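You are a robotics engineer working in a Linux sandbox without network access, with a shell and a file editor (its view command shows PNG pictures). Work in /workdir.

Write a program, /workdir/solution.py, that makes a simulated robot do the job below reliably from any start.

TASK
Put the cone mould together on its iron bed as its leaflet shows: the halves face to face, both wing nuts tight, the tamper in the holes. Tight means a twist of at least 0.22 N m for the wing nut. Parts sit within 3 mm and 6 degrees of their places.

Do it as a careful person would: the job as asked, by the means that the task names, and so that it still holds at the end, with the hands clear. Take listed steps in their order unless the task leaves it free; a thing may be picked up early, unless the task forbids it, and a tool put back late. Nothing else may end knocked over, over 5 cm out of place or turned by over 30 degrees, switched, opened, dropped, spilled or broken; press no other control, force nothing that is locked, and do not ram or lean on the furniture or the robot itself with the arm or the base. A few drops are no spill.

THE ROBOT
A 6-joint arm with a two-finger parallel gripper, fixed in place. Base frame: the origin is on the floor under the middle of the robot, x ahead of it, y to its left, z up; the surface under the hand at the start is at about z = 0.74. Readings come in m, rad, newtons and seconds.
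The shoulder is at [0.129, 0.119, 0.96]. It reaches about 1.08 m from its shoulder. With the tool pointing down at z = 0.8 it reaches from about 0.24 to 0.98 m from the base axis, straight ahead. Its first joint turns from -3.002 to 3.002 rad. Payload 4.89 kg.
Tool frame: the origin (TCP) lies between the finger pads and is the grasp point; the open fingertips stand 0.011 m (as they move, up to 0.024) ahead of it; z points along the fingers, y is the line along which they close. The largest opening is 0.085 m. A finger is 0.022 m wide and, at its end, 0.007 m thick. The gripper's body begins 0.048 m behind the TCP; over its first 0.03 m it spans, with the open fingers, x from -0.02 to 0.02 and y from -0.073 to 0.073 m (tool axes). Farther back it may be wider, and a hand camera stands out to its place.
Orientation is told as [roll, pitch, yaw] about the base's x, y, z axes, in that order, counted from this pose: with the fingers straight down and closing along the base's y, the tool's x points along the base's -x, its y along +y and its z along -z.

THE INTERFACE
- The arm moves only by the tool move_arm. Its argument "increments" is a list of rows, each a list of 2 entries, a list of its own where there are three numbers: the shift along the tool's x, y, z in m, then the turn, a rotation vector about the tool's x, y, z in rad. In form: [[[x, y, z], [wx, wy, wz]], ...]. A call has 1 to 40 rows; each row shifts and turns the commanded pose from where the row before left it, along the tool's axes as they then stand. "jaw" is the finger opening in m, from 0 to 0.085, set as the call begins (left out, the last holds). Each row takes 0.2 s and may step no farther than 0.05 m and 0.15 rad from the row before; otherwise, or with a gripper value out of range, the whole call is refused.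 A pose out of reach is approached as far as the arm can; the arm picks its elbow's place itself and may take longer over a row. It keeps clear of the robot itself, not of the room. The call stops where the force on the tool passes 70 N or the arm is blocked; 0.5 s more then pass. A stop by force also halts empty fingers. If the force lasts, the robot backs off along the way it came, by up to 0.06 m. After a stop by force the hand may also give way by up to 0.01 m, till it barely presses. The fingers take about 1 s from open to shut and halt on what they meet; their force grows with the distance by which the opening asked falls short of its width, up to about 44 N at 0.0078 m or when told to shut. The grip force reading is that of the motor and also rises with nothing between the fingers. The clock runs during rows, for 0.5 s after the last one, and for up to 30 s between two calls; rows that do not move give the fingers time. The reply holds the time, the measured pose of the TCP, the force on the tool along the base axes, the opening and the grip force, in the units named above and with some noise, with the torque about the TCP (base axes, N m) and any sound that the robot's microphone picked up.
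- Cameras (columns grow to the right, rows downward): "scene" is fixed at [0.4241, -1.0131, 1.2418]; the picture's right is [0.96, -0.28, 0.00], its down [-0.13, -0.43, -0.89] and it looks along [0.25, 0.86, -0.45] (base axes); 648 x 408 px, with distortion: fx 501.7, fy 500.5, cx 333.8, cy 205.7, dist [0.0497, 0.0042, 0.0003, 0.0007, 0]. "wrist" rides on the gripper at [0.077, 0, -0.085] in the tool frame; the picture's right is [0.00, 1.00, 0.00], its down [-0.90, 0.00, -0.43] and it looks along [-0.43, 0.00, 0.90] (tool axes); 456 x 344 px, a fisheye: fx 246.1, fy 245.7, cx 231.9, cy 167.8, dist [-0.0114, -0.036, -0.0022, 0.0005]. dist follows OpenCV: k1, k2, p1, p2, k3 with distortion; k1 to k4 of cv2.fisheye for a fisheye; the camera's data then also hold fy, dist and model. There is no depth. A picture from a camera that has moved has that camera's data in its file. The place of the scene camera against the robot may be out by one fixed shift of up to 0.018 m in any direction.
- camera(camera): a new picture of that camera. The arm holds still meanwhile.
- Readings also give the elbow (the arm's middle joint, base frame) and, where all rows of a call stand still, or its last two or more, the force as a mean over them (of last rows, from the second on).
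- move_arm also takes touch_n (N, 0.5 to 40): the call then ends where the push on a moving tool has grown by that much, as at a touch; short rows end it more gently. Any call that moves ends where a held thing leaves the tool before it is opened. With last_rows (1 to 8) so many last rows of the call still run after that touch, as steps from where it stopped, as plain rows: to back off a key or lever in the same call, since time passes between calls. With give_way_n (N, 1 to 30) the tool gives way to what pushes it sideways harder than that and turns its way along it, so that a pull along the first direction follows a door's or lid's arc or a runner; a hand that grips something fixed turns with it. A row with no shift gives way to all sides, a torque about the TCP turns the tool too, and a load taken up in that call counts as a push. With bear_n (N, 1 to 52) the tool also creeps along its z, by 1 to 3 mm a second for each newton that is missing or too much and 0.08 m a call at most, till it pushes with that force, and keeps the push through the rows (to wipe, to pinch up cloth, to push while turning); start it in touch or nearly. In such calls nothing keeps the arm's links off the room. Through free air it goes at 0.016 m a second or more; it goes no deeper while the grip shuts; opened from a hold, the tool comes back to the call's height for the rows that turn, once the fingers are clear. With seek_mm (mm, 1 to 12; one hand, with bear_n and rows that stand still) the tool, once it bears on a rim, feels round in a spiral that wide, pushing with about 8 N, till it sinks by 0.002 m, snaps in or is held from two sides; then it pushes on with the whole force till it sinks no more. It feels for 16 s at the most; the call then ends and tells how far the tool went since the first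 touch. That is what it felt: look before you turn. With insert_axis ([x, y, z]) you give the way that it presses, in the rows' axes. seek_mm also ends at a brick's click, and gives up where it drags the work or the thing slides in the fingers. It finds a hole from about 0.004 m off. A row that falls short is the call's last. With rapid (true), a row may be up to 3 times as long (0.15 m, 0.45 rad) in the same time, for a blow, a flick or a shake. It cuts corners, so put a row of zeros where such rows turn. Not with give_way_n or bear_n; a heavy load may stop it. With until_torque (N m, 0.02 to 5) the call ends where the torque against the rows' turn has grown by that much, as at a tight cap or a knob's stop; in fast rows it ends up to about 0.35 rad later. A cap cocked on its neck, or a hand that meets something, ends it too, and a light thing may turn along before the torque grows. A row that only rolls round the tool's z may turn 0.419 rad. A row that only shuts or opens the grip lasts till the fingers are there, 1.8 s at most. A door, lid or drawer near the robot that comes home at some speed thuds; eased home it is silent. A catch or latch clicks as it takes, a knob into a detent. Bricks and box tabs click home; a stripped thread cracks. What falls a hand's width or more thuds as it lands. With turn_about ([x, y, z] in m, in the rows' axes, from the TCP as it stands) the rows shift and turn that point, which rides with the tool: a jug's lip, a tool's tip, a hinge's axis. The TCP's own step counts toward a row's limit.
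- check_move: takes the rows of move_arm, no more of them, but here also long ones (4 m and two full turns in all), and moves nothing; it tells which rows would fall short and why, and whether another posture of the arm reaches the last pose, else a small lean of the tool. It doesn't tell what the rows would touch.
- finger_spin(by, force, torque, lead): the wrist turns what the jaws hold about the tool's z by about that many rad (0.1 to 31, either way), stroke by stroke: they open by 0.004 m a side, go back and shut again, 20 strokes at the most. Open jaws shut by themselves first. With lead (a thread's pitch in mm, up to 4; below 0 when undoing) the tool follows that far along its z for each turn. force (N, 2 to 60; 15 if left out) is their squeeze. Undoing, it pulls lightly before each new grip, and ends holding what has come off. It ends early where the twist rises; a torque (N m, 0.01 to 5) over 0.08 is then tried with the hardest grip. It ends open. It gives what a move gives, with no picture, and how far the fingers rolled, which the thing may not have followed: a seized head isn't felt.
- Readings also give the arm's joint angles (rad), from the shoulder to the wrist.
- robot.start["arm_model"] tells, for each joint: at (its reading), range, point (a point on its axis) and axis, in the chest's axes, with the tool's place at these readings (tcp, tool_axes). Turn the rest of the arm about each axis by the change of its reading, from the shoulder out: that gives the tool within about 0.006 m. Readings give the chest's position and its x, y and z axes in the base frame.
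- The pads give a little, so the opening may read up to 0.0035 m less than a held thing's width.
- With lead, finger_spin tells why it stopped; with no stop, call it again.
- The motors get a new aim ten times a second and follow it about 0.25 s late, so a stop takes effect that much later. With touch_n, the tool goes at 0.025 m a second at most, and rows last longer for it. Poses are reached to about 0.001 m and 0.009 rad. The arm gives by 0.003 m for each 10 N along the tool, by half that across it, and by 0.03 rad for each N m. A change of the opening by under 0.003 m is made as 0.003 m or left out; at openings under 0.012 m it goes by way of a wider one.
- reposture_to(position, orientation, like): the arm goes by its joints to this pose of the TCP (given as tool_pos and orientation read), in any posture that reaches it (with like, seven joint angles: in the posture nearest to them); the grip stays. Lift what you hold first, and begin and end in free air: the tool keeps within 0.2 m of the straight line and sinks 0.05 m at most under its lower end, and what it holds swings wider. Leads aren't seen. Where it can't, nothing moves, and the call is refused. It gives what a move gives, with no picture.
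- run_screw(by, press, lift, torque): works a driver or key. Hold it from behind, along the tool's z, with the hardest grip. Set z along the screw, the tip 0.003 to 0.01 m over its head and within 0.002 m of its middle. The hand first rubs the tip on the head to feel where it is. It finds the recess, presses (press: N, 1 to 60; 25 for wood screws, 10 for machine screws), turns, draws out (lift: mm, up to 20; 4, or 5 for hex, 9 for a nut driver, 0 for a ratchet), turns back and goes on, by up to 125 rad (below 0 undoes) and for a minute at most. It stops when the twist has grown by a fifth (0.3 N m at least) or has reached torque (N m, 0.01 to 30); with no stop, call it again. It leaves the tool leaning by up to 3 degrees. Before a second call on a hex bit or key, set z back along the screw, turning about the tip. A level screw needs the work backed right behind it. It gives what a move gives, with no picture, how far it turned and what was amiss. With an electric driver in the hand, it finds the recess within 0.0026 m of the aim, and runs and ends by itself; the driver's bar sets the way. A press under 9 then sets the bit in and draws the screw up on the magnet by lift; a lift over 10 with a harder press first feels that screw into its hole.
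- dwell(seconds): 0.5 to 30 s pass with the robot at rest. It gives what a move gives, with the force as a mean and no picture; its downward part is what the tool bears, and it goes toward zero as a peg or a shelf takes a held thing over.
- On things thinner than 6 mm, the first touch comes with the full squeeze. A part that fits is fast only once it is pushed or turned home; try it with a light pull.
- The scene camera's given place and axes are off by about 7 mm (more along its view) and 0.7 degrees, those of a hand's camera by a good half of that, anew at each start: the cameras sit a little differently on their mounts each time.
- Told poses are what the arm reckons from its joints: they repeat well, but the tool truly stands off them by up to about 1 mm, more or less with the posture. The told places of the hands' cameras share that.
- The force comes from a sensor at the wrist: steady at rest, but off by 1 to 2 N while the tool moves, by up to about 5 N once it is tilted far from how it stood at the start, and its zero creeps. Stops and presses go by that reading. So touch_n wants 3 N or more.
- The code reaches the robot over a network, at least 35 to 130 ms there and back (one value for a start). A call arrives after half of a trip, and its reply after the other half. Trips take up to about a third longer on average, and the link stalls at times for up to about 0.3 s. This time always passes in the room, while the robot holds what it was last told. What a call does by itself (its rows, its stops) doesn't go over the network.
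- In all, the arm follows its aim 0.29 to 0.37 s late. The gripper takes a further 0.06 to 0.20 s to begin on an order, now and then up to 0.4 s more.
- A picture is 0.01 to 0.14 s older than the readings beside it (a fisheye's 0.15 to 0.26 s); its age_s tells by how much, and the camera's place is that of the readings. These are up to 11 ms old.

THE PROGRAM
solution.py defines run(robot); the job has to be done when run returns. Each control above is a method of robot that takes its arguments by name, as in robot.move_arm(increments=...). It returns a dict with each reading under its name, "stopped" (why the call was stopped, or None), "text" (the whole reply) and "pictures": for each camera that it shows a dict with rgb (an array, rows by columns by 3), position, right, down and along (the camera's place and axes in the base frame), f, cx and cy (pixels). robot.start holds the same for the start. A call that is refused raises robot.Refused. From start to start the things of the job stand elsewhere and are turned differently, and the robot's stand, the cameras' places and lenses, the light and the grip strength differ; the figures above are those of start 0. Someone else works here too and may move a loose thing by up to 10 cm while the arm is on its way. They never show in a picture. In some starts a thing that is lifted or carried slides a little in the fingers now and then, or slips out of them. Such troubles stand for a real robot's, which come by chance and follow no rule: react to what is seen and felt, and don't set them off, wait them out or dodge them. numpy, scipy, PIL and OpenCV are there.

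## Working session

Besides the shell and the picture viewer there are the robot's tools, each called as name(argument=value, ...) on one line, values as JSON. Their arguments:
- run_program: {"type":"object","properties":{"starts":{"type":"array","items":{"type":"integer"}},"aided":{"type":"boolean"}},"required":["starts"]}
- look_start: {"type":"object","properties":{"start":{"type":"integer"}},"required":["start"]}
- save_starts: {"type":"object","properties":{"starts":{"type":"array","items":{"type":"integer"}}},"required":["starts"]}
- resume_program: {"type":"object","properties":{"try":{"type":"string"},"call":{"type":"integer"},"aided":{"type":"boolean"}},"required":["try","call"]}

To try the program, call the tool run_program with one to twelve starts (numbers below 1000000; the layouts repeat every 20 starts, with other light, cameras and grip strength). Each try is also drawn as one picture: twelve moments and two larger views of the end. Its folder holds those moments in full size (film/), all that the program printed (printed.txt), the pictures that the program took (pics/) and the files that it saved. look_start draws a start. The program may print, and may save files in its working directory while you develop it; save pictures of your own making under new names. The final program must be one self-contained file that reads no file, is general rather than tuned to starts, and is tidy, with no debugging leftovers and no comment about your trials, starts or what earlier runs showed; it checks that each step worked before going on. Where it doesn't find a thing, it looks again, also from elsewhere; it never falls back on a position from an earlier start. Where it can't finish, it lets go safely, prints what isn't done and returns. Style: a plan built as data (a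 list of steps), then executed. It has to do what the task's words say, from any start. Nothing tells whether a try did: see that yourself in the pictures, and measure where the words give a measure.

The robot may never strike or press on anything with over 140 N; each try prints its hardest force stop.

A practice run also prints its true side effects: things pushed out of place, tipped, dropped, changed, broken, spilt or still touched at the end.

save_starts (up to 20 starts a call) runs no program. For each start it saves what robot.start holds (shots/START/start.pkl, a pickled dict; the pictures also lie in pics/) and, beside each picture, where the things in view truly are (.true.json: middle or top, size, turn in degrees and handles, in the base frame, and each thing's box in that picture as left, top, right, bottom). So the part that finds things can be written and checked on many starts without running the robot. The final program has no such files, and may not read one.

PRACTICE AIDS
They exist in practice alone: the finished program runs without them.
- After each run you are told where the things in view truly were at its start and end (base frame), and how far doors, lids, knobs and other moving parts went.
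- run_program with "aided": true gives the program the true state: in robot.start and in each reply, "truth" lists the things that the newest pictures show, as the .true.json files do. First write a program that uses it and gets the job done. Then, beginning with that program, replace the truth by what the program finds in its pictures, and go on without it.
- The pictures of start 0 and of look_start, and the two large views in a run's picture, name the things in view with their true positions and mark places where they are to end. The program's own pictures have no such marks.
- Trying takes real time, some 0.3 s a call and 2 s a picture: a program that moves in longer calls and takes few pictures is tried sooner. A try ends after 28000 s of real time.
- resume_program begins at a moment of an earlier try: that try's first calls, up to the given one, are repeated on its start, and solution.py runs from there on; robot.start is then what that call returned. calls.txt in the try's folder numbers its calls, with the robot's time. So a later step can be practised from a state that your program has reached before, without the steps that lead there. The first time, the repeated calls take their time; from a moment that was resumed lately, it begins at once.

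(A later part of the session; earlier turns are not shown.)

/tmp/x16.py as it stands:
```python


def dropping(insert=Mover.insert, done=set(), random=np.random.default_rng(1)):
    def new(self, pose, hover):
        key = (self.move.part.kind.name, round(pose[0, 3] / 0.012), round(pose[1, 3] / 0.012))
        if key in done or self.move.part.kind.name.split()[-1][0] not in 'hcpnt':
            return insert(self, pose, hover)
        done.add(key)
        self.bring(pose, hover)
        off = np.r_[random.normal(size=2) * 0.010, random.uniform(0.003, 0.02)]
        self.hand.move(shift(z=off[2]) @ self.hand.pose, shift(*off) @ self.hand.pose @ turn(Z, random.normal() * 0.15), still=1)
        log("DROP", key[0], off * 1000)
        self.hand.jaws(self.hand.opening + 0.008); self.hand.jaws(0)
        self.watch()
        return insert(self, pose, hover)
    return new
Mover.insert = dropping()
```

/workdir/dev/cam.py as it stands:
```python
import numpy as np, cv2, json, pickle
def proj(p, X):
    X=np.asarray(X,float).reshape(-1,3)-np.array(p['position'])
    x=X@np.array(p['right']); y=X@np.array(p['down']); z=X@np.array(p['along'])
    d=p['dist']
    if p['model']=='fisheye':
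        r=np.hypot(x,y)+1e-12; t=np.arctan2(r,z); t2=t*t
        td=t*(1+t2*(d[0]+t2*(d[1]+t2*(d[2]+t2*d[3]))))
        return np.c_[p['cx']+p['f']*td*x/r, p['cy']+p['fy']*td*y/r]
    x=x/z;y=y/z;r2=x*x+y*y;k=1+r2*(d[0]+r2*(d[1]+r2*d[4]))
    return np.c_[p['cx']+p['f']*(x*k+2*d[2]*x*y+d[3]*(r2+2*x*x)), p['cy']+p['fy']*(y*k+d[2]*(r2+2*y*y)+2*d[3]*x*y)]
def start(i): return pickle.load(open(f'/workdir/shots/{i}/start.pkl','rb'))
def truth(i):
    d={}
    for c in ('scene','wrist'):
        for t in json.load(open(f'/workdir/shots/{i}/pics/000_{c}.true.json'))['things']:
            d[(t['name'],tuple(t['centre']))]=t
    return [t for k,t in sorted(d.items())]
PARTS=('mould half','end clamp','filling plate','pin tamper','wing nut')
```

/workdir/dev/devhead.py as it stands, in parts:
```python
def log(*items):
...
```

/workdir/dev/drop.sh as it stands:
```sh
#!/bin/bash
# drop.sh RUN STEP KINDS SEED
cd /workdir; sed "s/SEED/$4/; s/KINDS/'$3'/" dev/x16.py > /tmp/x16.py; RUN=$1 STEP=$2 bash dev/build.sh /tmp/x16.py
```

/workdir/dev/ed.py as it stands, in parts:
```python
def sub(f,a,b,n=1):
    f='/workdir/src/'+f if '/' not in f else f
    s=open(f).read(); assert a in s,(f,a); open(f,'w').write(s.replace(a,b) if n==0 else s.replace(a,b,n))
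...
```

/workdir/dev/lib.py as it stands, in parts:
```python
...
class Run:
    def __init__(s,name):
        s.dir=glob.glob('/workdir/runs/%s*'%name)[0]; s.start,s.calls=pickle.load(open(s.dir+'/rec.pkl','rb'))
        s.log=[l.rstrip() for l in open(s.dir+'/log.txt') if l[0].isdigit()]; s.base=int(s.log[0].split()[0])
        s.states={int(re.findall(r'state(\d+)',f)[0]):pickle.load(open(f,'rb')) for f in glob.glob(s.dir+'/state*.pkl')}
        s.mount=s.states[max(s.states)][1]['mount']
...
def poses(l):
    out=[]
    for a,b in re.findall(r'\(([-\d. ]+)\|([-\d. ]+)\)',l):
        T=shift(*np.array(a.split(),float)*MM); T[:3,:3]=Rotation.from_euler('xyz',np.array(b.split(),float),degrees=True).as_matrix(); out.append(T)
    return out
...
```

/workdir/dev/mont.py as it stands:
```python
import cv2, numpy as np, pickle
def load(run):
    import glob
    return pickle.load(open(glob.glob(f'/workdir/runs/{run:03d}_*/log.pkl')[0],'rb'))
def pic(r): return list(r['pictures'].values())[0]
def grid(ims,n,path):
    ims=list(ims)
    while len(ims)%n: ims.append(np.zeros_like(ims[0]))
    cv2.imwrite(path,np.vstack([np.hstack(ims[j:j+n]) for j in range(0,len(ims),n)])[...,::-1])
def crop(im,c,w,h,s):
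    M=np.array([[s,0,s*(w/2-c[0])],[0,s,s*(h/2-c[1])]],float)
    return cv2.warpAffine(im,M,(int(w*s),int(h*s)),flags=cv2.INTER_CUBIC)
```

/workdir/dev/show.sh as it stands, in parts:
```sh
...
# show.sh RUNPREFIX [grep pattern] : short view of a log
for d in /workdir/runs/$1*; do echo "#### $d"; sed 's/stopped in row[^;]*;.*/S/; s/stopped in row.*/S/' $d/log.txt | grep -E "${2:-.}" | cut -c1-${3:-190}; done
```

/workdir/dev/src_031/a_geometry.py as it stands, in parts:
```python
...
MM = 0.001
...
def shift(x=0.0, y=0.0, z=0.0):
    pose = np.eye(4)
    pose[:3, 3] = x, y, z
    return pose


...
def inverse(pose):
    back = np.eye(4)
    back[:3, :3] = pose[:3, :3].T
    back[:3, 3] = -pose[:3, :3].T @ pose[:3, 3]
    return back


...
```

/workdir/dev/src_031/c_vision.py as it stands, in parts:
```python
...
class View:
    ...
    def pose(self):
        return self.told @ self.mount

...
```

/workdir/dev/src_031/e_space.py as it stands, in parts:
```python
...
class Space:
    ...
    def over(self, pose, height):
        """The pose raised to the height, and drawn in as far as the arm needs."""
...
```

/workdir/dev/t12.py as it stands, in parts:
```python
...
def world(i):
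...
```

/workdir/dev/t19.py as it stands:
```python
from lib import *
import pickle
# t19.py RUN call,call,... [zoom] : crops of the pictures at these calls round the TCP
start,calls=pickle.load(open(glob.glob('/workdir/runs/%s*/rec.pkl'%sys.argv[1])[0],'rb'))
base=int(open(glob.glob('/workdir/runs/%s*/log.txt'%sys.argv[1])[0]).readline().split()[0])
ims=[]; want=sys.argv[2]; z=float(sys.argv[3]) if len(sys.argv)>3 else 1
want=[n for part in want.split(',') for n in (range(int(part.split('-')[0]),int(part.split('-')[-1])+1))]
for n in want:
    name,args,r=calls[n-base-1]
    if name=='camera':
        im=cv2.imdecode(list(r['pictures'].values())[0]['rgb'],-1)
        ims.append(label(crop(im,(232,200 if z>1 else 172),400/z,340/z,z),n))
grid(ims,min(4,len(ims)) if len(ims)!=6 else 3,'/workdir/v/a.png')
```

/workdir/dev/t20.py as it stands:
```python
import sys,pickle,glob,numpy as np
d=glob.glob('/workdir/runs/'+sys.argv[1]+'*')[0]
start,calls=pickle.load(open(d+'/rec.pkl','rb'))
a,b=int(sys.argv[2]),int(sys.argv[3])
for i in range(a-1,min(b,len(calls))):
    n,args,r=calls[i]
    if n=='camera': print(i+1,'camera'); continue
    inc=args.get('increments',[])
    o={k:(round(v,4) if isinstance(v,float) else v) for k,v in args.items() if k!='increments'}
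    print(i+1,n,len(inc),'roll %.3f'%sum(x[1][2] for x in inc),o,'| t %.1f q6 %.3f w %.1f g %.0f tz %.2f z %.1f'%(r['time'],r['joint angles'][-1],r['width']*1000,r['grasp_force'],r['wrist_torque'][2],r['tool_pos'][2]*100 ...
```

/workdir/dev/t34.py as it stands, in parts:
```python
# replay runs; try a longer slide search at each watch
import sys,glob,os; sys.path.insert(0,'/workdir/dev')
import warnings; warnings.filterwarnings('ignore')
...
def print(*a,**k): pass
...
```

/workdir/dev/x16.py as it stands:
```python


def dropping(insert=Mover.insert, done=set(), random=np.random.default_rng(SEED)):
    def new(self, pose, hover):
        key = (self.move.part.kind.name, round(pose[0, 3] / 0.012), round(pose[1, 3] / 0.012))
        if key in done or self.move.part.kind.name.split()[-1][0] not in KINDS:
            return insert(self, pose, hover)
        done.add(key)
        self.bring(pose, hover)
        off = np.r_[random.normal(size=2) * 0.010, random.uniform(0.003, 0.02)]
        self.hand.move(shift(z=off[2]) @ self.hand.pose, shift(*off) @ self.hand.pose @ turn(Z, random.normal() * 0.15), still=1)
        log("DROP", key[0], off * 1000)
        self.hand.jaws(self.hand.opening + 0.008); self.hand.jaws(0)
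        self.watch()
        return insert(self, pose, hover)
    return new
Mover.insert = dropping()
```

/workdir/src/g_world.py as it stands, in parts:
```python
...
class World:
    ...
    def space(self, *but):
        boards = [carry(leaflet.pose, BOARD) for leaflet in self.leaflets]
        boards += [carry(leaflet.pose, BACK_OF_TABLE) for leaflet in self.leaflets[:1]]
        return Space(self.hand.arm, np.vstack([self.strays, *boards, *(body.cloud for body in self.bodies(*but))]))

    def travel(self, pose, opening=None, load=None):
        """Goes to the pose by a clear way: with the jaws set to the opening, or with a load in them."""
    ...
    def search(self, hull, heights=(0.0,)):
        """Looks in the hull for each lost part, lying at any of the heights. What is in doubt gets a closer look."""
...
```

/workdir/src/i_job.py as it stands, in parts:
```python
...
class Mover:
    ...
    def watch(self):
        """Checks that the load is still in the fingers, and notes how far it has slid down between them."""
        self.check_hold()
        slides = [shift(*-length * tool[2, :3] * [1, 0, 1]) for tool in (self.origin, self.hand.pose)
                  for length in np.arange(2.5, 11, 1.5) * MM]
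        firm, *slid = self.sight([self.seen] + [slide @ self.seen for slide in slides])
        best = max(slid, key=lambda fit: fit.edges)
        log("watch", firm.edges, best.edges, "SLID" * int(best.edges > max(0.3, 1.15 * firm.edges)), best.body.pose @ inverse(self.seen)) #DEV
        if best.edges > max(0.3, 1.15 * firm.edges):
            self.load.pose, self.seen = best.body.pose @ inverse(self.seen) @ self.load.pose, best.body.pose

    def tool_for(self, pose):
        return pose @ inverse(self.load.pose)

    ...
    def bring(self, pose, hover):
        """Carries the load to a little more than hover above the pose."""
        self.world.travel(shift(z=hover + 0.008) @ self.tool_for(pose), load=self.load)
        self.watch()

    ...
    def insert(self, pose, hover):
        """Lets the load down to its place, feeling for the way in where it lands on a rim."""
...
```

```bash
cd /workdir; export OPENBLAS_NUM_THREADS=1; cat > /tmp/e.py <<'EOF'
import sys; sys.path.insert(0,'/workdir/dev')
from ed import *
sub('i_job.py','np.arange(2.5, 11, 1.5) * MM','np.arange(2.5, 21, 1.5) * MM')
sub('i_job.py','''        """Carries the load to a little more than hover above the pose."""
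        self.world.travel(shift(z=hover + 0.008) @ self.tool_for(pose), load=self.load)
''','''        """Carries the load to above the pose, higher than hover in case it slides down on the way."""
        tool = self.tool_for(pose)
        self.world.travel(self.world.space().over(tool, tool[2, 3] + hover + 0.016), load=self.load)
''')
EOF
python /tmp/e.py; sleep 420; cat /tmp/r0 /tmp/r1 | grep -v done; bash dev/drop.sh 031_start443 2 hcpnt 1
```

```text
031_start443 79 mould half firm 0.14 [12 11 10  8 11 16 30 32 39 51 63 60 52]
031_start445 36 wing nut firm 0.20 [10 15 15 14 22 22 24 21 22 21 17 13 13]
call 67
```

resume_program(try="031_start443", call=67)

```text
start 443: the program ran to its end; ended at 2842 s after 988 calls; force stops 0; side effects: mould nut1 on the floor; picture: runs/033_start443/film.png
truly, at the start (base frame, m): mould half middle [0.161, 0.722, 0.763], turned 80.0 degrees; end clamp middle [0.483, 0.51, 0.757], turned -36.0 degrees; mould half middle [0.386, 0.6, 0.763], turned -39.0 degrees; end clamp middle [0.608, 0.648, 0.757], turned 139.0 degrees; filling plate middle [0.389, 0.441, 0.745], turned -22.0 degrees; pin tamper middle [0.416, 0.792, 0.755], turned 90.0 degrees; wing nut middle [0.544, 0.542, 0.748], turned -138.0 degrees; wing nut middle [0.582, 0.511, 0.748], turned 99.0 degrees
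truly, at the end (base frame, m): mould half middle [0.44, 0.666, 0.777], turned -45.0 degrees; end clamp middle [0.383, 0.712, 0.777], turned 135.0 degrees; mould half middle [0.429, 0.655, 0.777], turned 135.0 degrees; end clamp middle [0.486, 0.61, 0.777], turned -45.0 degrees; filling plate middle [0.435, 0.661, 0.805], turned -45.0 degrees; pin tamper middle [0.305, 0.791, 0.775], turned -135.0 degrees; wing nut middle [0.372, 0.724, 0.822], turned -24.0 degrees; sliding lid middle [0.153, 0.928, 0.75], turned -45.0 degrees; match holder middle [0.074, 0.838, 0.768], turned -45.0 degrees; mould leaflet middle [0.6, 0.892, 0.873], turned -45.0 degrees; cork middle [0.049, 0.757, 0.75], turned -45.0 degrees; brass burner middle [0.003, 0.909, 0.768], turned -45.0 degrees; cork middle [-0.078, 0.884, 0.75], turned -45.0 degrees
d half is not where it was.
While trying to stand the second half before it: the mould half is not where it was.
While trying to stand the second half before it: the mould half is not where it was.
While trying to stand the second half before it: the mould half is not where it was.
solution.py:1229: UserWarning: Gimbal lock detected. Setting third angle to zero since it is not possible to uniquely determine all angles.
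  log("examine", part.kind.name, fit.edges, fit.colour, fit.body.slack is FLAT, fit.body.pose, difference(fit.body.pose, part.pose) * 1000) #DEV
While trying to stand the second half before it: the mould half is not where it was.
While trying to put on the first end clamp: the end clamp has slipped out of the fingers.
While trying to put on the second end clamp: the end clamp has slipped out of the fingers.
While trying to put on the filling plate: the arm stopped on its way (stopped in row 6: the held thing left the tool; the commanded pose is now the measured one).
While trying to put on the filling plate: the arm stopped on its way (stopped in row 10: the held thing left the tool; the commanded pose is now the measured one).
While trying to screw on the first wing nut: the wing nut has slipped out of the fingers.
While trying to screw on the first wing nut: the arm stopped on its way (stopped in row 11: the held thing left the tool; the commanded pose is now the measured one).
While trying to screw on the second wing nut: the wing nut has slipped out of the fingers.
While trying to screw on the second wing nut: the wing nut has slipped out of the fingers.
While trying to screw on the second wing nut: the wing nut is not between the pads as it should be.
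While trying to screw on the second wing nut: the part was not found.
While trying to screw on the second wing nut: the part was not found.
While trying to screw on the second wing nut: the fingers met something beside the wing nut.
While trying to screw on the second wing nut: no grip reaches the part.
While trying to screw on the second wing nut: no grip reaches the part.
While trying to screw on the second wing nut: no grip reaches the part.
While trying to screw on the second wing nut: no grip reaches the part.
While trying to screw on the second wing nut: no grip reaches the part.
While trying to screw on the second wing nut: no grip reaches the part.
Not done: screw on the second wing nut; tighten both wing nuts; stand the tamper in the holes; take the hand away.
calls 1055 cpu 1152
```

```bash
cd /workdir; cat > dev/t35.py <<'EOF'
from lib import *
d=glob.glob('/workdir/runs/%s*'%sys.argv[1])[0]; S=pickle.load(open(sorted(glob.glob(d+'/state*.pkl'))[0],'rb'))[1]; B=inverse(S['bed'])
a,b=int(sys.argv[2]),int(sys.argv[3]); pat=sys.argv[4] if len(sys.argv)>4 else 'DROP|MISHAP|STAGE|FETCH|DRAG|examine|search|vanish|SLID|shut'
def rel(m):
    T=B@poses(m.group(0))[0]; return '(%s|%s)'%(' '.join('%.0f'%v for v in T[:3,3]*1000),' '.join('%.0f'%v for v in np.degrees(Rotation.from_matrix(T[:3,:3]).as_euler('xyz'))))
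for l in open(d+'/log.txt'):
    if l[0].isdigit() and a<=int(l.split()[0])<=b and re.search(pat,l):
        l=re.sub(r'stopped in row.*','S',l.rstrip())
        if 'watch' not in l and 'gauge' not in l: l=re.sub(r'\([-\d. ]+\|[-\d. ]+\)',rel,l)
        if 'examine' in l or 'shut' in l: l=l.split('[')[0]
        print(l[:150])
EOF
cd dev; python t35.py 033 67 330 'DROP|MISHAP|STAGE|FETCH|DRAG|examine|search|vanish|SLID|shut|track'
```

```text
67 FETCH mould half 0.89 (-237 -151 49|180 0 -55) -> (-1 8 63|-180 -0 180)
69 track mould half 0.68 0.94 71.16 [0.30 -0.49 0.00 0.00 -0.00 0.21] [[71.25 0.00]]
74 shut 15.80 16.00 18.00 
79 DROP mould half [3.46 8.22 5.45]
81 MISHAP the mould half has slipped out of the fingers
89 examine mould half 0.72 0.90 False (11 4 17|9 -3 21) 
89 FETCH mould half 0.92 (9 3 66|171 3 -159) -> (-1 8 63|-180 -0 180)
91 track mould half 0.71 0.92 77.54 [0.12 -0.06 0.00 -0.00 -0.00 -2.30] [[77.79 0.00]]
96 shut 15.80 16.00 18.70 
100 watch 0.20 0.62 SLID (0.2 0.0 6.6|0.0 0.3 0.0)
110 FETCH mould half 2.04 (9 -78 49|-180 -0 -174) -> (-1 -28 69|180 0 -0)
112 track mould half 0.72 0.94 78.54 [0.37 -0.07 0.00 -0.00 -0.00 0.18] [[78.08 0.00]]
117 shut 15.80 16.00 18.50 
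122 DROP mould half [9.05 4.46 17.07]
124 MISHAP the mould half has slipped out of the fingers
138 search mould half 0.77 0.86 False (-0 -10 19|8 0 176)
142 DRAG mould half -0.59 (1 -19 91|180 -0 -112) [-35.36 -35.36 0.00]
153 examine mould half 0.53 0.78 False (1 -10 37|-91 0 177) 
153 DRAG mould half -0.68 (-2 -31 61|180 -0 -112) [-35.36 -35.36 0.00]
164 examine mould half 0.54 0.91 False (1 -38 31|-110 1 180) 
164 STAGE mould half 25.07 (19 -63 32|153 -41 -162) -> (-84 -186 74|180 45 -45)
167 track mould half 0.58 0.91 73.59 [-0.08 -0.29 0.00 0.00 0.00 -0.04] [[73.49 0.01]]
172 shut 46.80 46.00 22.10 
187 examine mould half 0.54 0.93 False (-87 -152 56|-134 90 91) 
187 STAGE mould half 12.74 (-111 -188 69|-180 -45 45) -> (-87 -183 43|180 45 -45)
189 track mould half 0.48 0.94 19.96 [0.18 0.24 0.00 -0.00 0.00 2.81] [[40.91 0.47]]
189 MISHAP the mould half is not where it was
198 examine mould half 0.49 0.93 True (-87 -152 56|-134 90 91) 
202 STAGE mould half 12.74 (-111 -188 69|180 45 -135) -> (-105 -183 43|-180 -45 45)
204 track mould half 0.47 0.97 37.28 [-1.02 2.65 -0.00 -0.00 -0.00 66.70] [[66.55 2.74]]
204 MISHAP the mould half is not where it was
212 examine mould half 0.49 0.93 True (-86 -152 56|-134 90 91) 
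216 STAGE mould half 12.74 (-111 -188 69|180 45 -135) -> (-105 -183 43|-180 -45 45)
218 track mould half 0.34 0.97 -1.42 [-0.65 -0.16 -0.00 -0.00 -0.00 -2.80] [[57.06 1.00]]
218 MISHAP the mould half is not where it was
226 examine mould half 0.51 0.93 True (-87 -152 56|-134 90 91) 
230 STAGE mould half 12.74 (-111 -188 69|-180 -45 45) -> (-87 -183 43|180 45 -45)
232 track mould half 0.47 0.93 19.16 [0.05 0.23 0.00 -0.00 0.00 4.32] [[38.09 0.46]]
232 MISHAP the mould half is not where it was
241 examine mould half 0.54 0.93 True (-87 -152 56|-134 90 91) 
245 STAGE mould half 12.74 (-111 -188 69|180 45 -135) -> (-105 -183 43|-180 -45 45)
247 track mould half 0.46 0.97 33.56 [-0.85 2.50 0.00 -0.00 0.00 62.47] [[38.93 1.09]]
252 shut 15.80 16.00 17.40 
267 examine mould half 0.68 0.95 True (-102 -168 46|-180 0 45) 
267 STAGE mould half 23.89 (-87 -164 29|180 -45 -135) -> (-90 -174 69|180 45 0)
269 track mould half 0.94 0.94 80.56 [0.06 -0.15 0.00 -0.00 -0.00 0.35] [[80.46 0.00]]
274 shut 15.80 16.00 18.40 
288 examine mould half 0.57 0.94 True (-73 -182 56|0 -90 0) 
288 STAGE mould half 12.74 (-116 -174 69|-180 45 -180) -> (-105 -165 43|180 -45 -45)
290 track mould half 0.55 0.91 41.30 [-1.53 -0.18 -0.00 0.00 -0.00 -30.55] [[86.09 2.17]]
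290 MISHAP the mould half is not where it was
298 examine mould half 0.55 0.93 True (-73 -182 56|1 -90 0) 
302 STAGE mould half 12.74 (-116 -174 69|-180 45 -179) -> (-105 -165 43|180 -45 -45)
304 track mould half 0.52 0.92 54.19 [-2.53 -0.62 -0.00 0.00 -0.00 -48.28] [[60.39 0.85]]
309 shut 15.80 16.00 18.10 
323 examine mould half 0.67 0.91 True (-90 -169 0|0 -0 135) 
323 FETCH mould half 2.04 (-96 -174 49|180 0 -45) -> (-1 -28 69|180 0 -0)
325 track mould half 0.71 0.93 77.69 [-0.03 0.20 0.00 0.00 -0.00 0.26] [[77.45 0.00]]
330 shut 15.80 16.00 18.40 
```

```bash
cd /workdir/dev; python t35.py 033 331 1055 'DROP|MISHAP|STAGE|FETCH|DRAG|examine|search|vanish|gauge'
```

```text
359 FETCH end clamp 0.87 (127 113 36|180 0 4) -> (78 0 56|-180 -0 180)
371 DROP end clamp [3.65 2.94 15.81]
373 MISHAP the end clamp has slipped out of the fingers
387 search end clamp 0.61 0.91 True (56 134 0|-0 -0 -123)
391 FETCH end clamp 0.87 (61 143 36|180 -0 -123) -> (78 0 56|180 0 -0)
427 FETCH end clamp 0.91 (147 -72 36|-180 -0 -171) -> (-78 -0 56|180 0 -0)
439 DROP end clamp [-7.36 -1.63 8.15]
441 MISHAP the end clamp has slipped out of the fingers
455 search end clamp 0.65 0.86 True (-126 -127 0|-0 0 -6)
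459 FETCH end clamp 0.87 (-136 -126 36|-180 -0 174) -> (-78 -0 56|180 0 -0)
483 FETCH filling plate 0.88 (124 -188 24|180 -0 -158) -> (0 -0 84|180 0 -0)
494 MISHAP the arm stopped on its way (S
502 examine filling plate 0.72 0.94 True (121 -183 0|0 0 30) 
506 FETCH filling plate 0.88 (121 -183 24|-180 0 30) -> (0 -0 84|180 0 -0)
517 MISHAP the arm stopped on its way (S
525 examine filling plate 0.80 0.98 True (57 -79 0|-0 -0 -167) 
529 FETCH filling plate 4.46 (32 -84 24|180 -0 -167) -> (-25 -0 84|-180 -0 180)
550 STAGE wing nut 12.97 (219 9 26|-180 35 54) -> (102 -138 25|180 -55 0)
571 examine wing nut 0.37 0.84 False (120 -138 -0|1 2 90) 
571 FETCH wing nut 0.87 (120 -138 30|178 1 0) -> (-88 -0 107|180 0 -30)
583 DROP wing nut [0.40 -2.92 6.46]
585 MISHAP the wing nut has slipped out of the fingers
599 search wing nut 0.62 0.90 False (-45 -136 13|121 -0 -45)
603 STAGE wing nut 14.55 (155 -7 26|-180 15 177) -> (110 -138 26|180 -53 0)
615 MISHAP the arm stopped on its way (S
623 examine wing nut 0.38 0.79 True (150 -92 0|0 0 55) 
627 FETCH wing nut 0.87 (150 -92 30|-180 -0 145) -> (-88 -0 107|180 0 -30)
648 gauge 0.39 0.89 7.38 (-88.0 0.3 76.8|0.0 -0.0 -120.4) plate (0.3 -0.4 59.6|-0.0 -0.0 179.8)
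679 gauge 0.32 0.83 1.51 (-87.9 0.1 70.7|0.0 0.0 -158.6) plate (0.5 -0.3 59.4|-0.0 -0.0 179.8)
679 STAGE wing nut 25.94 (-56 -147 23|180 -1 45) -> (-59 -150 25|180 30 0)
700 examine wing nut 0.45 0.70 True (-50 -148 8|90 -19 -92) 
700 STAGE wing nut 23.97 (-68 -147 23|-180 -0 178) -> (-63 -146 27|161 -54 45)
709 MISHAP the wing nut has slipped out of the fingers
717 examine wing nut 0.39 0.71 True (-58 -151 8|90 -19 -104) 
717 STAGE wing nut 23.97 (-75 -146 23|-180 0 166) -> (-73 -155 27|161 -54 -180)
738 examine wing nut 0.40 0.89 True (-69 -153 0|0 0 88) 
738 FETCH wing nut 0.87 (-69 -153 30|-180 -0 178) -> (88 0 107|180 0 -60)
750 DROP wing nut [0.08 -2.76 11.25]
752 MISHAP the wing nut has slipped out of the fingers
766 search wing nut 0.33 0.64 False (244 -26 3|23 1 -89)
772 examine wing nut 0.56 0.92 True (235 -33 8|90 -19 147) 
772 STAGE wing nut 24.39 (244 -18 23|-180 0 57) -> (119 -143 27|161 -54 -180)
780 MISHAP the wing nut is not between the pads as it should be
794 search wing nut 0.50 0.87 False (245 148 79|98 -24 -92)
800 search wing nut 0.35 0.90 False (242 150 78|93 -27 -70)
830 search wing nut 0.37 0.99 False (-368 142 18|78 -24 -71)
836 search wing nut 0.35 0.83 False (-351 111 62|78 -34 -68)
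866 MISHAP the part was not found
892 search wing nut 0.42 0.95 False (-377 207 76|80 -31 -68)
892 search wing nut 0.36 0.98 False (-368 143 18|83 -44 -65)
922 search wing nut 0.33 0.92 False (-359 138 21|76 -14 -178)
928 MISHAP the part was not found
954 search wing nut 0.45 0.98 False (-371 146 13|64 -46 -53)
978 search wing nut 0.39 0.98 False (-358 137 24|76 -3 179)
984 examine wing nut 0.33 0.97 False (-372 151 5|86 -25 -74) 
984 DRAG wing nut 10.30 (-373 133 32|-154 24 -17) [-19.13 -46.19 0.00]
986 MISHAP the fingers met something beside the wing nut
1000 search wing nut 0.34 0.57 False (-502 148 17|135 11 -177)
1000 search wing nut 0.32 0.63 False (-449 155 12|71 41 66)
1000 search wing nut 0.37 0.59 False (-487 148 17|135 18 176)
1000 search wing nut 0.36 0.62 False (-461 147 19|136 8 -173)
1000 search wing nut 0.33 0.67 False (-435 93 69|-8 -14 -59)
1006 search wing nut 0.32 0.95 False (-594 115 45|99 -38 -103)
1030 search wing nut 0.39 0.99 False (-372 165 5|81 -21 -71)
1030 search wing nut 0.31 0.58 False (-325 40 11|105 -11 -4)
1036 search wing nut 0.54 0.97 False (-374 163 8|57 -38 -39)
1036 search wing nut 0.41 0.71 False (-349 115 68|77 -50 -64)
1042 examine wing nut 0.41 0.99 False (-373 163 6|66 -40 -51) 
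1042 MISHAP no grip reaches the part
1044 MISHAP no grip reaches the part
1046 MISHAP no grip reaches the part
1048 MISHAP no grip reaches the part
1050 MISHAP no grip reaches the part
1052 MISHAP no grip reaches the part
```

```bash
cd /workdir/dev; python t20.py 033 706 715 60; python t19.py 033 768-786 1.0; python t20.py 031_start456 356 362 40;  python t20.py 031_start456 373 379 40; python t20.py 029_start438 307 313 40
```

```text
706 move_arm 15 roll -1.526 {'jaw': 0.056} | t 1901.1 q6 -2.815 w 56.5 g 0 tz 0.01 z 815.7 
707 camera
708 move_arm 1 roll -0.024 {} | t 1902.6 q6 -2.841 w 56.2 g 0 tz 0.02 z 810.5 
709 move_arm 10 roll 0.001 {'touch_n': 7} | t 1905.3 q6 -2.845 w 56.2 g 0 tz 0.02 z 762.6 
710 move_arm 2 roll 0.001 {} | t 1906.5 q6 -2.845 w 56.2 g 0 tz 0.01 z 762.5 
711 move_arm 1 roll 0.000 {'jaw': 0.036} | t 1908.7 q6 -2.843 w 35.6 g 0 tz 0.01 z 762.8 
712 move_arm 1 roll 0.000 {'jaw': 0.0} | t 1910.2 q6 -2.847 w 15.8 g 23 tz 0.11 z 765.2 
713 move_arm 2 roll 0.000 {'jaw': 0.056} | t 1912.7 q6 -2.847 w 56.5 g 0 tz -0.01 z 765.3 
714 dwell 0 roll 0.000 {'seconds': 0.5} | t 1913.8 q6 -2.847 w 56.5 g 0 tz 0.00 z 765.2 
715 move_arm 6 roll 0.000 {} | t 1915.7 q6 -2.843 w 56.5 g 0 tz -0.01 z 812.2 
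356 move_arm 1 roll 0.004 {} | t 845.6 q6 -0.771 w 56.1 g 0 tz 0.02 z 809.9 
357 move_arm 10 roll 0.001 {'touch_n': 7} | t 848.4 q6 -0.763 w 56.1 g 0 tz 0.02 z 762.4 
358 move_arm 2 roll -0.002 {} | t 849.6 q6 -0.763 w 56.1 g 0 tz 0.02 z 762.3 
359 move_arm 1 roll 0.000 {'jaw': 0.036} | t 851.3 q6 -0.763 w 32.3 g 0 tz 0.02 z 763.5 stopped in row 1: the held thing left th
360 move_arm 1 roll 0.000 {'jaw': 0.036} | t 852.3 q6 -0.763 w 35.9 g 0 tz 0.02 z 763.5 
361 move_arm 1 roll 0.000 {'jaw': 0.0} | t 853.9 q6 -0.763 w 14.5 g 32 tz 0.01 z 764.4 
362 move_arm 2 roll 0.000 {'jaw': 0.056} | t 855.9 q6 -0.763 w 56.1 g 0 tz 0.01 z 763.2 
373 move_arm 1 roll 0.013 {} | t 884.6 q6 0.108 w 56.1 g 0 tz 0.02 z 809.5 
374 move_arm 10 roll -0.001 {'touch_n': 7} | t 887.4 q6 0.106 w 56.1 g 0 tz 0.01 z 762.6 
375 move_arm 2 roll -0.001 {} | t 888.6 q6 0.106 w 56.1 g 0 tz 0.03 z 762.5 
376 move_arm 1 roll 0.000 {'jaw': 0.036} | t 890.3 q6 0.098 w 35.9 g 0 tz -0.03 z 763.0 stopped in row 1: the held thing left th
377 move_arm 1 roll 0.000 {'jaw': 0.036} | t 891.3 q6 0.098 w 35.9 g 0 tz 0.01 z 763.0 
378 move_arm 1 roll 0.000 {'jaw': 0.0} | t 893.1 q6 0.098 w 4.0 g 29 tz 0.02 z 764.1 
379 move_arm 2 roll 0.000 {'jaw': 0.056} | t 895.1 q6 0.096 w 56.1 g 0 tz 0.01 z 763.2 
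307 move_arm 1 roll 0.000 {} | t 687.1 q6 -0.714 w 56.0 g 0 tz 0.00 z 809.4 
308 move_arm 10 roll -0.000 {'touch_n': 7} | t 689.8 q6 -0.714 w 56.0 g 0 tz 0.02 z 762.5 
309 move_arm 2 roll -0.000 {} | t 690.8 q6 -0.714 w 56.0 g 0 tz 0.02 z 762.7 
310 move_arm 1 roll 0.000 {'jaw': 0.036} | t 692.3 q6 -0.712 w 36.1 g 0 tz -0.02 z 762.8 stopped in row 1: the held thing left th
311 move_arm 1 roll 0.000 {'jaw': 0.036} | t 693.2 q6 -0.712 w 36.1 g 0 tz -0.02 z 762.9 
312 move_arm 1 roll 0.000 {'jaw': 0.0} | t 694.6 q6 -0.712 w 0.0 g 26 tz 0.01 z 763.5 
313 move_arm 2 roll 0.000 {'jaw': 0.056} | t 696.5 q6 -0.710 w 56.3 g 0 tz -0.01 z 762.8 
```

View /workdir/v/a.png

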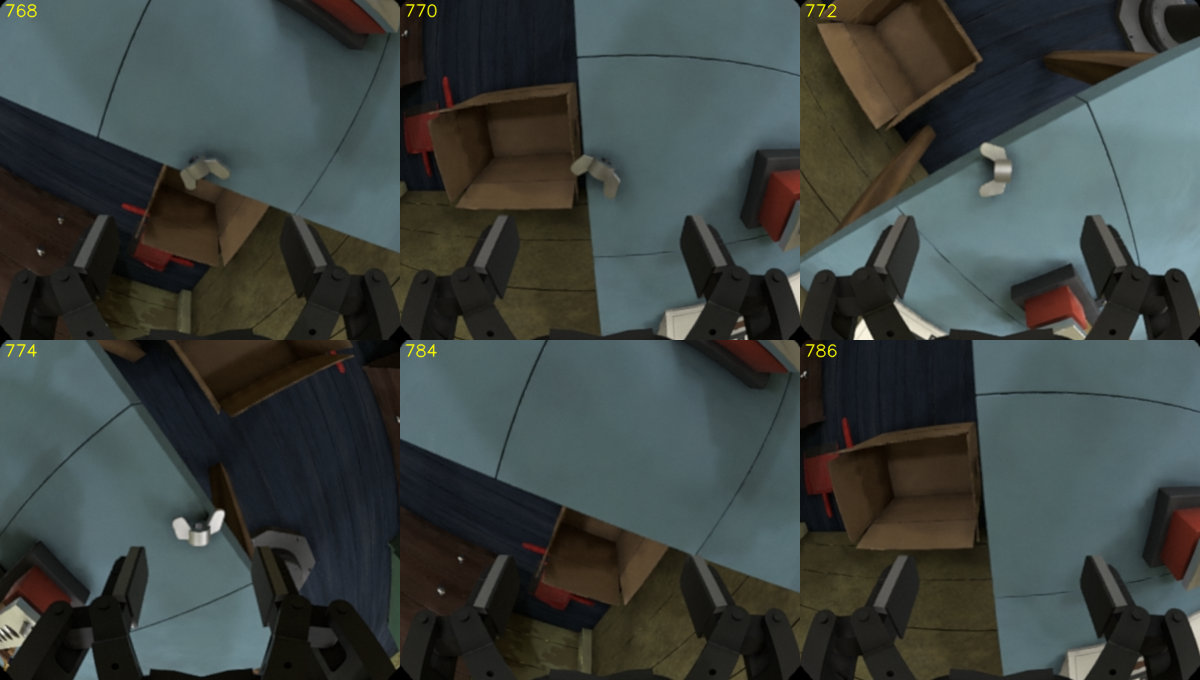

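```bash
cd /workdir; ls; ls src dev; wc -l src/*.py; cat dev/build.sh; cat dev/drop.sh
```

```text
dev
pics
runs
shots
solution.py
src
start0
v
dev:
base.py
build.sh
cam.py
chart0.pkl
chart1.pkl
chart10.pkl
chart11.pkl
chart12.pkl
chart13.pkl
chart14.pkl
chart15.pkl
chart16.pkl
chart17.pkl
chart18.pkl
chart19.pkl
chart2.pkl
chart3.pkl
chart4.pkl
chart5.pkl
chart6.pkl
chart7.pkl
chart8.pkl
chart9.pkl
col.pkl
data.py
det.sh
devhead.py
devtail.py
drop.sh
ed.py
fake.py
found0.pkl
found1.pkl
found10.pkl
found11.pkl
found12.pkl
found13.pkl
found14.pkl
found15.pkl
found16.pkl
found17.pkl
found18.pkl
found19.pkl
found2.pkl
found3.pkl
found4.pkl
found5.pkl
found6.pkl
found7.pkl
found8.pkl
found9.pkl
lib.py
measure.py
measure2.py
mont.py
mount0.pkl
par.sh
ref.pkl
ref0.pkl
ref1.pkl
sheet.py
show.sh
sights_026_start402.pkl
sights_026_start403.pkl
sights_026_start405.pkl
sights_026_start406.pkl
sights_026_start407.pkl
sights_026_start408.pkl
src_026
src_029
src_031
src_c4
state.py
t.py
t10.py
t11.py
t12.py
t13.py
t14.py
t15.py
t16.py
t17.py
t18.py
t19.py
t2.py
t20.py
t21.py
t22.py
t23.py
t24.py
t25.py
t26.py
t27.py
t28.py
t29.py
t3.py
t30.py
t31.py
t32.py
t33.py
t34.py
t35.py
t4.py
t5.py
t6.py
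t7.py
t8.py
t9.py
tri.py
x1.py
x10.py
x11.py
x12.py
x13.py
x14.py
x15.py
x16.py
x2.py
x3.py
x4.py
x5.py
x6.py
x7.py
x8.py
x9.py
x_common.py
x_fetch.py
x_state.py

src:
a_geometry.py
b_models.py
c_vision.py
c_wsearch.py
d_hand.py
e_space.py
f_kinds.py
g_world.py
h_plan.py
i_job.py
j_nuts.py
k_job.py
z_run.py
   221 src/a_geometry.py
   225 src/b_models.py
   228 src/c_vision.py
   149 src/c_wsearch.py
    63 src/d_hand.py
    85 src/e_space.py
    83 src/f_kinds.py
   241 src/g_world.py
   227 src/h_plan.py
   180 src/i_job.py
    95 src/j_nuts.py
   195 src/k_job.py
    47 src/z_run.py
  2039 total
#!/bin/bash
# build.sh [extra.py ...] : development build;  RUN=dir STEP=n resumes from a stored state
cd /workdir; cat src/[a-z]_*.py dev/devhead.py > solution.py
if [ -n "$RUN" ]; then python - <<EOP
import pickle,zlib,base64,glob
n,S=pickle.load(open(glob.glob('/workdir/runs/$RUN*/state$STEP.pkl')[0],'rb')); print('call',n)
open('/workdir/solution.py','a').write('\nFIRST[0]=$STEP; COUNT[0]=%d; STATE[0]=%r\n'%(n,base64.b85encode(zlib.compress(pickle.dumps(S)))))
EOP
fi
cat "$@" dev/devtail.py >> solution.py </dev/null; python -c "import solution"
#!/bin/bash
# drop.sh RUN STEP KINDS SEED
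cd /workdir; sed "s/SEED/$4/; s/KINDS/'$3'/" dev/x16.py > /tmp/x16.py; RUN=$1 STEP=$2 bash dev/build.sh /tmp/x16.py
```

```bash
cd /workdir; cat src/g_world.py
```

```text
# ------------------------------------------------------------------ what stands where

BED, REST, LEAFLET = bed_shape(), rest_shape(), leaflet_shape()
BOARD = np.array([(x, 0.12 * up - 0.005, 0.265 * up) for x in np.linspace(-0.21, 0.21, 29) for up in np.linspace(0, 1, 20)])
BACK_OF_TABLE = np.vstack([BOARD + [x, 0, 0] for x in (-0.42, 0.42)])
LEDGES = np.array([POCKET_FLOOR, BED_TOP, REST_TOP, MOULD_TOP, PLATE_TOP]) * MM


class Mishap(Exception):
    """Something did not go as meant. The job recovers from it and tries the step again."""


@dataclass(eq=False)
class Part(Body):
    """A part of the mould. views: those that show it where it is now; fumbles: grips on it that failed in a row."""
    kind: Kind = None
    views: list = field(default_factory=list)
    lost: bool = True
    seated: bool = False
    fumbles: int = 0

    def put(self, pose, slack=FLAT, views=()):
        self.pose, self.anchor, self.slack, self.views, self.lost = pose, pose, slack, list(views), False


class World:
    """The things on the table as the cameras have found them, and the hand's ways among them."""

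    def __init__(self, hand):
        self.hand, self.bed, self.rest, self.leaflets = hand, None, None, []
        self.parts = [Part(kind.shape, np.eye(4), kind=kind) for kind in (HALF, HALF, CLAMP, CLAMP, PLATE, TAMPER, NUT, NUT)]
        self.strays, self.floor, self.floor_room = np.zeros((0, 3)), None, None

    def bodies(self, *but):
        known = [self.bed, self.rest, *self.leaflets, *(part for part in self.parts if not part.lost)]
        return [body for body in known if body is not None and body not in but]

    def loose(self, *but):
        return [part for part in self.parts if not (part.lost or part.seated or part in but)]

    def space(self, *but):
        boards = [carry(leaflet.pose, BOARD) for leaflet in self.leaflets]
        boards += [carry(leaflet.pose, BACK_OF_TABLE) for leaflet in self.leaflets[:1]]
        return Space(self.hand.arm, np.vstack([self.strays, *boards, *(body.cloud for body in self.bodies(*but))]))

    def travel(self, pose, opening=None, load=None):
        """Goes to the pose by a clear way: with the jaws set to the opening, or with a load in them."""
        hand, options = self.hand, {} if opening is None else {"jaw": float(opening)}
        width = hand.opening
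        for _ in range(3):
            way = self.space().route(hand.pose, pose, max(opening or 0, hand.opening), load)
            if way is None:
                raise Mishap("there is no clear way")
            if hand.move(*way, still=2, **options) and apart(hand.pose, pose)[0] < 5 * MM:
                return
            stopped = hand.reply["stopped"] or "it fell short"
            hand.weigh()
            if "left the tool" not in stopped or load is not None and hand.opening < width - 4 * MM:
                break
        raise Mishap(f"the arm stopped on its way ({stopped})")

    def regard(self, target, distance, azimuths):
        """Views of the target along each azimuth, counted from the arm's own line to it."""
        views = []
        for azimuth in azimuths:
            space = self.space()
            pose = space.vantage(target, distance, heading(target - self.hand.arm.points[0]) + azimuth)
            if pose is not None and space.route(self.hand.pose, pose, WIDEST) is not None:
                self.travel(pose, WIDEST)
                views.append(self.hand.look())
        return views

    def find_bed(self):
        """Looks where the scene camera suggests, then all round the robot. Gives the views that show the bed."""
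        scene = Hull([View(self.hand.robot.camera(camera="scene")["pictures"]["scene"])],
                     shift(z=TABLE_Z), (-0.4, -1.1), (1.2, 1.2, 0.04), 0.008)
        hints = [pose[:3, 3] for _, pose in Search(scene, BED, []).guesses([UPRIGHT])[:1]]
        hints += [self.hand.arm.points[0] * [1, 1, 0] + [0.68 * np.cos(a), 0.68 * np.sin(a), TABLE_Z]
                  for a in (0.8, 0.3, -0.2, -0.7, 1.3, -1.2)]
        for hint in hints:
            views = self.regard(hint, 0.41, (0, 0.9, -0.9))
            guesses = views and Search(Hull(views, shift(*hint), (-0.3, -0.3), (0.3, 0.3, 0.05), 0.006), BED, []).guesses([UPRIGHT])
            if guesses:
                bed = Body(BED, guesses[0][1], FLAT)
                scan(bed, views, [], 8 * MM)
                refine({bed: views}, [], (4, 4, 3, 3, 2, 2, 1.5, 1), self.hand.mount)
                fit = Fit(bed, views, [])
                log("bed", fit.edges, fit.colour, bed.pose) #DEV
                if fit.good and fit.edges > 0.35:
                    self.bed = bed
                    return views
                self.hand.mount[:] = np.eye(4)
        raise Mishap("the iron bed was not found")

    def find_leaflets(self, views):
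        hull = Hull(views, self.bed.pose, (-0.8, -0.4), (0.8, 0.4, 0.016), 0.008)
        while len(self.leaflets) < 3:
            fits = Search(hull, LEAFLET, self.bodies()).find([UPRIGHT], False, 1)
            if not fits or fits[0].edges < 0.5 or fits[0].merit < 40:
                break
            self.leaflets.append(fits[0].body)
        self.leaflets.sort(key=lambda leaflet: apart(leaflet.pose, self.bed.pose)[0])

    def calibrate(self, views):
        """Fits the bed, and the camera's place on the hand, to close views from all sides. Gives those views."""
        close = self.regard(self.bed.pose[:3, 3] + 0.02 * Z, 0.25, (-1.57, -0.5, 0.5, 1.57))
        views, mount = views + close, self.hand.mount
        pads = Body(pads_shape(views[0].opening), np.eye(4), np.full(6, 1e-5))
        in_hand = [View(view.picture, np.eye(4), view.opening, mount) for view in views[:4]]
        refine({self.bed: views}, [], (5, 4, 3, 2), mount)
        found = refine({self.bed: views, pads: in_hand}, [], (4, 3, 2, 1.5, 1, 1, 0.7, 0.7), mount)
        log("calibrated", [a / b for a, b in found.values()], self.bed.pose, difference(mount, np.eye(4)) * 1000) #DEV
        return close

    def survey(self):
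        """Finds the bed, the leaflet, the rest, the parts and whatever else stands near."""
        views = self.find_bed()
        self.find_leaflets(views)
        if not self.leaflets:
            views += self.regard(self.bed.pose[:3, 3], 0.45, (0.45, -0.45, 1.5, -1.5))
            self.find_leaflets(views)
        views += self.calibrate(views)
        if carry(inverse(self.bed.pose), self.hand.arm.points[0])[1] > 0:
            self.bed = Body(BED, self.bed.pose @ HALF_TURN, FLAT)
        for x, y, azimuth in ((-0.22, 0, 0.8), (-0.17, -0.14, 0), (0, -0.15, -0.6), (0.17, -0.13, 0), (0.2, 0.04, -0.8)):
            views += self.regard(carry(self.bed.pose, [x, y, 0]), 0.25, [azimuth])
        self.find_leaflets(views)
        hull = Hull(views, self.bed.pose, (-0.4, -0.32), (0.4, 0.32, 0.07), 0.004)
        self.rest = next((fit.body for fit in Search(hull, REST, self.bodies()).find([UPRIGHT], False)), None)
        self.search(hull)
        self.chart(views)
        self.find_lost()

    def chart(self, views):
        """Notes the things that are not of the job, and how much free table there is round each spot."""
        hull = Hull(views, self.bed.pose, (-0.42, -0.33), (0.42, 0.33, 0.2), 0.006)
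        points = hull.points.reshape(*hull.size, 3)
        known = cKDTree(np.vstack([body.cloud for body in self.bodies()])[:, :2])
        strays = hull.strays(self.bodies()) & (known.query(points[..., :1, :2])[0] > 0.015)
        self.strays = points[strays & ~ndimage.binary_erosion(strays) & (points[..., 2] > TABLE_Z + 0.008)]
        room = ndimage.distance_transform_edt(np.pad((hull.top > 0) & ~strays[..., 0], 1))[1:-1, 1:-1] * hull.step
        self.floor, self.floor_room = points[::2, ::2, 0, :2].reshape(-1, 2), room[::2, ::2].ravel()

    def search(self, hull, heights=(0.0,)):
        """Looks in the hull for each lost part, lying at any of the heights. What is in doubt gets a closer look."""
        for part in self.parts:
            if part.lost:
                stances = [shift(z=height) @ stance for height in heights for stance in part.kind.stances + part.kind.propped]
                for fit in Search(hull, part.shape, self.bodies()).find(stances):
                    log("search", part.kind.name, fit.edges, fit.colour, fit.body.slack is FLAT, fit.body.pose) #DEV
                    if self.at_hand(fit.body.middle):
                        part.put(fit.body.pose, fit.body.slack, hull.views)
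                        if fit.edges > 0.52 or self.examine(part):
                            break
                        part.pose = np.eye(4)

    def at_hand(self, point):
        """Whether the point lies within reach and in front of the leaflet."""
        return (np.linalg.norm((point - self.hand.arm.points[0])[:2]) < 1.05
                and all(carry(inverse(leaflet.pose), point)[1] < 0 for leaflet in self.leaflets[:1]))

    def examine(self, part):
        """Finds anew, from close by, how the part lies at about its pose. If it is not there, it is lost."""
        spot, reach = shift(*part.middle[:2], TABLE_Z), part.shape.radius + 0.03
        views = self.regard(part.middle, 0.12 + reach, (-1.1, 0, 1.1))
        part.lost = True
        if views:
            self.notice(views)
            hull = Hull(views, spot, (-reach, -reach), (reach, reach, 0.12), 0.003)
            hull.top[:] = 1
            stances = [inverse(spot) @ part.pose, *part.kind.stances, *part.kind.propped]
            for fit in Search(hull, part.shape, self.bodies()).find(stances, places=2)[:1]:
                log("examine", part.kind.name, fit.edges, fit.colour, fit.body.slack is FLAT, fit.body.pose, difference(fit.body.pose, part.pose) * 1000) #DEV
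                if fit.edges > 0.44 or part.kind is NUT and fit.edges * fit.colour > 0.25:
                    part.put(fit.body.pose, fit.body.slack, views)
        return not part.lost

    def find_lost(self):
        """Looks for the lost parts where they were last, and then all over the table."""
        for part in self.parts:
            if part.lost and part.pose[2, 3] > 0 and not self.examine(part):
                spot = shift(*part.middle[:2], TABLE_Z)
                views = self.regard(spot[:3, 3], 0.23, (-1.0, 0, 1.0))
                if views:
                    self.notice(views)
                    hull = Hull(views, spot, (-0.2, -0.2), (0.2, 0.2, 0.12), 0.004)
                    self.search(hull)
                    self.search(hull, LEDGES)
        for azimuths in ((0.3, -1.2), (-0.3, 1.2)):
            if any(part.lost for part in self.parts):
                views = [view for y in (-0.17, 0.07) for x in (-0.22, 0, 0.2)
                         for view in self.regard(carry(self.bed.pose, [x, y, 0]), 0.24, azimuths)]
                self.notice(views)
                hull = Hull(views, self.bed.pose, (-0.4, -0.32), (0.4, 0.32, 0.12), 0.004)
                self.search(hull)
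                self.search(hull, LEDGES)
                self.chart(views)

    def notice(self, views):
        """Marks the loose parts as lost where the views show the table in their place."""
        for part in self.loose():
            right, table, shown = sum(view.agreement(part, self.bodies()) for view in views)
            if shown > 25 and table > 0.35 * shown:
                log("vanished", part.kind.name, right, table, shown) #DEV
                part.lost = True

    def track(self, part, view):
        """Brings the part's pose up to date with a close view, unless it has been moved."""
        others, spot = self.bodies(part), shift(*part.middle[:2], TABLE_Z)
        here = Fit(Body(part.shape, part.pose, FLAT), [view], others, 2 * MM)
        hull = Hull([view], spot, (-0.14, -0.14), (0.14, 0.14, 0.07), 0.004)
        rivals = Search(hull, part.shape, others).find([inverse(spot) @ part.pose], False, 1)
        log("track", part.kind.name, here.edges, here.colour, here.merit, difference(here.body.pose, part.pose) * 1000, [(rival.merit, np.linalg.norm(rival.body.middle - here.body.middle) * 1000) for rival in rivals]) #DEV
        part.lost = not here.good or any(rival.merit > 1.3 * max(here.merit, 0) + 5 for rival in rivals)
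        self.notice([view])
        if part.lost:
            raise Mishap(f"the {part.kind.name} is not where it was")
        part.views.append(view)
        if part.slack is FLAT:
            part.pose = here.body.pose
        else:
            refine({part: best_views(part.views, part.middle, 4, others)}, others)

    def room_at(self, point):
        return self.floor_room[np.linalg.norm(self.floor - point[:2], axis=1).argmin()]

    def spots(self, part):
        """Roomy places on the table for the part, the best first."""
        points = np.vstack([self.space(part).points, carry(self.bed.pose, BED.cloud * [1.25, 1.6, 1])])[:, :2]
        room = np.minimum(self.floor_room, cKDTree(points).query(self.floor)[0]) - part.shape.radius
        reach = np.linalg.norm(self.floor - self.hand.arm.points[0][:2], axis=1)
        merit = (np.minimum(room, 0.05) + 0.3 * np.minimum(self.floor_room, 0.13) - 0.1 * np.linalg.norm(self.floor - part.middle[:2], axis=1)
                 - 0.3 * np.maximum(np.abs(reach - 0.58) - 0.08, 0))
        spots = []
        for index in np.argsort(-merit):
            if len(spots) < 8 and room[index] > -0.3 * part.shape.radius and self.floor_room[index] > part.shape.radius:
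                if all(np.linalg.norm(self.floor[index] - spot) > 0.04 for spot in spots):
                    spots.append(self.floor[index])
        return spots
```

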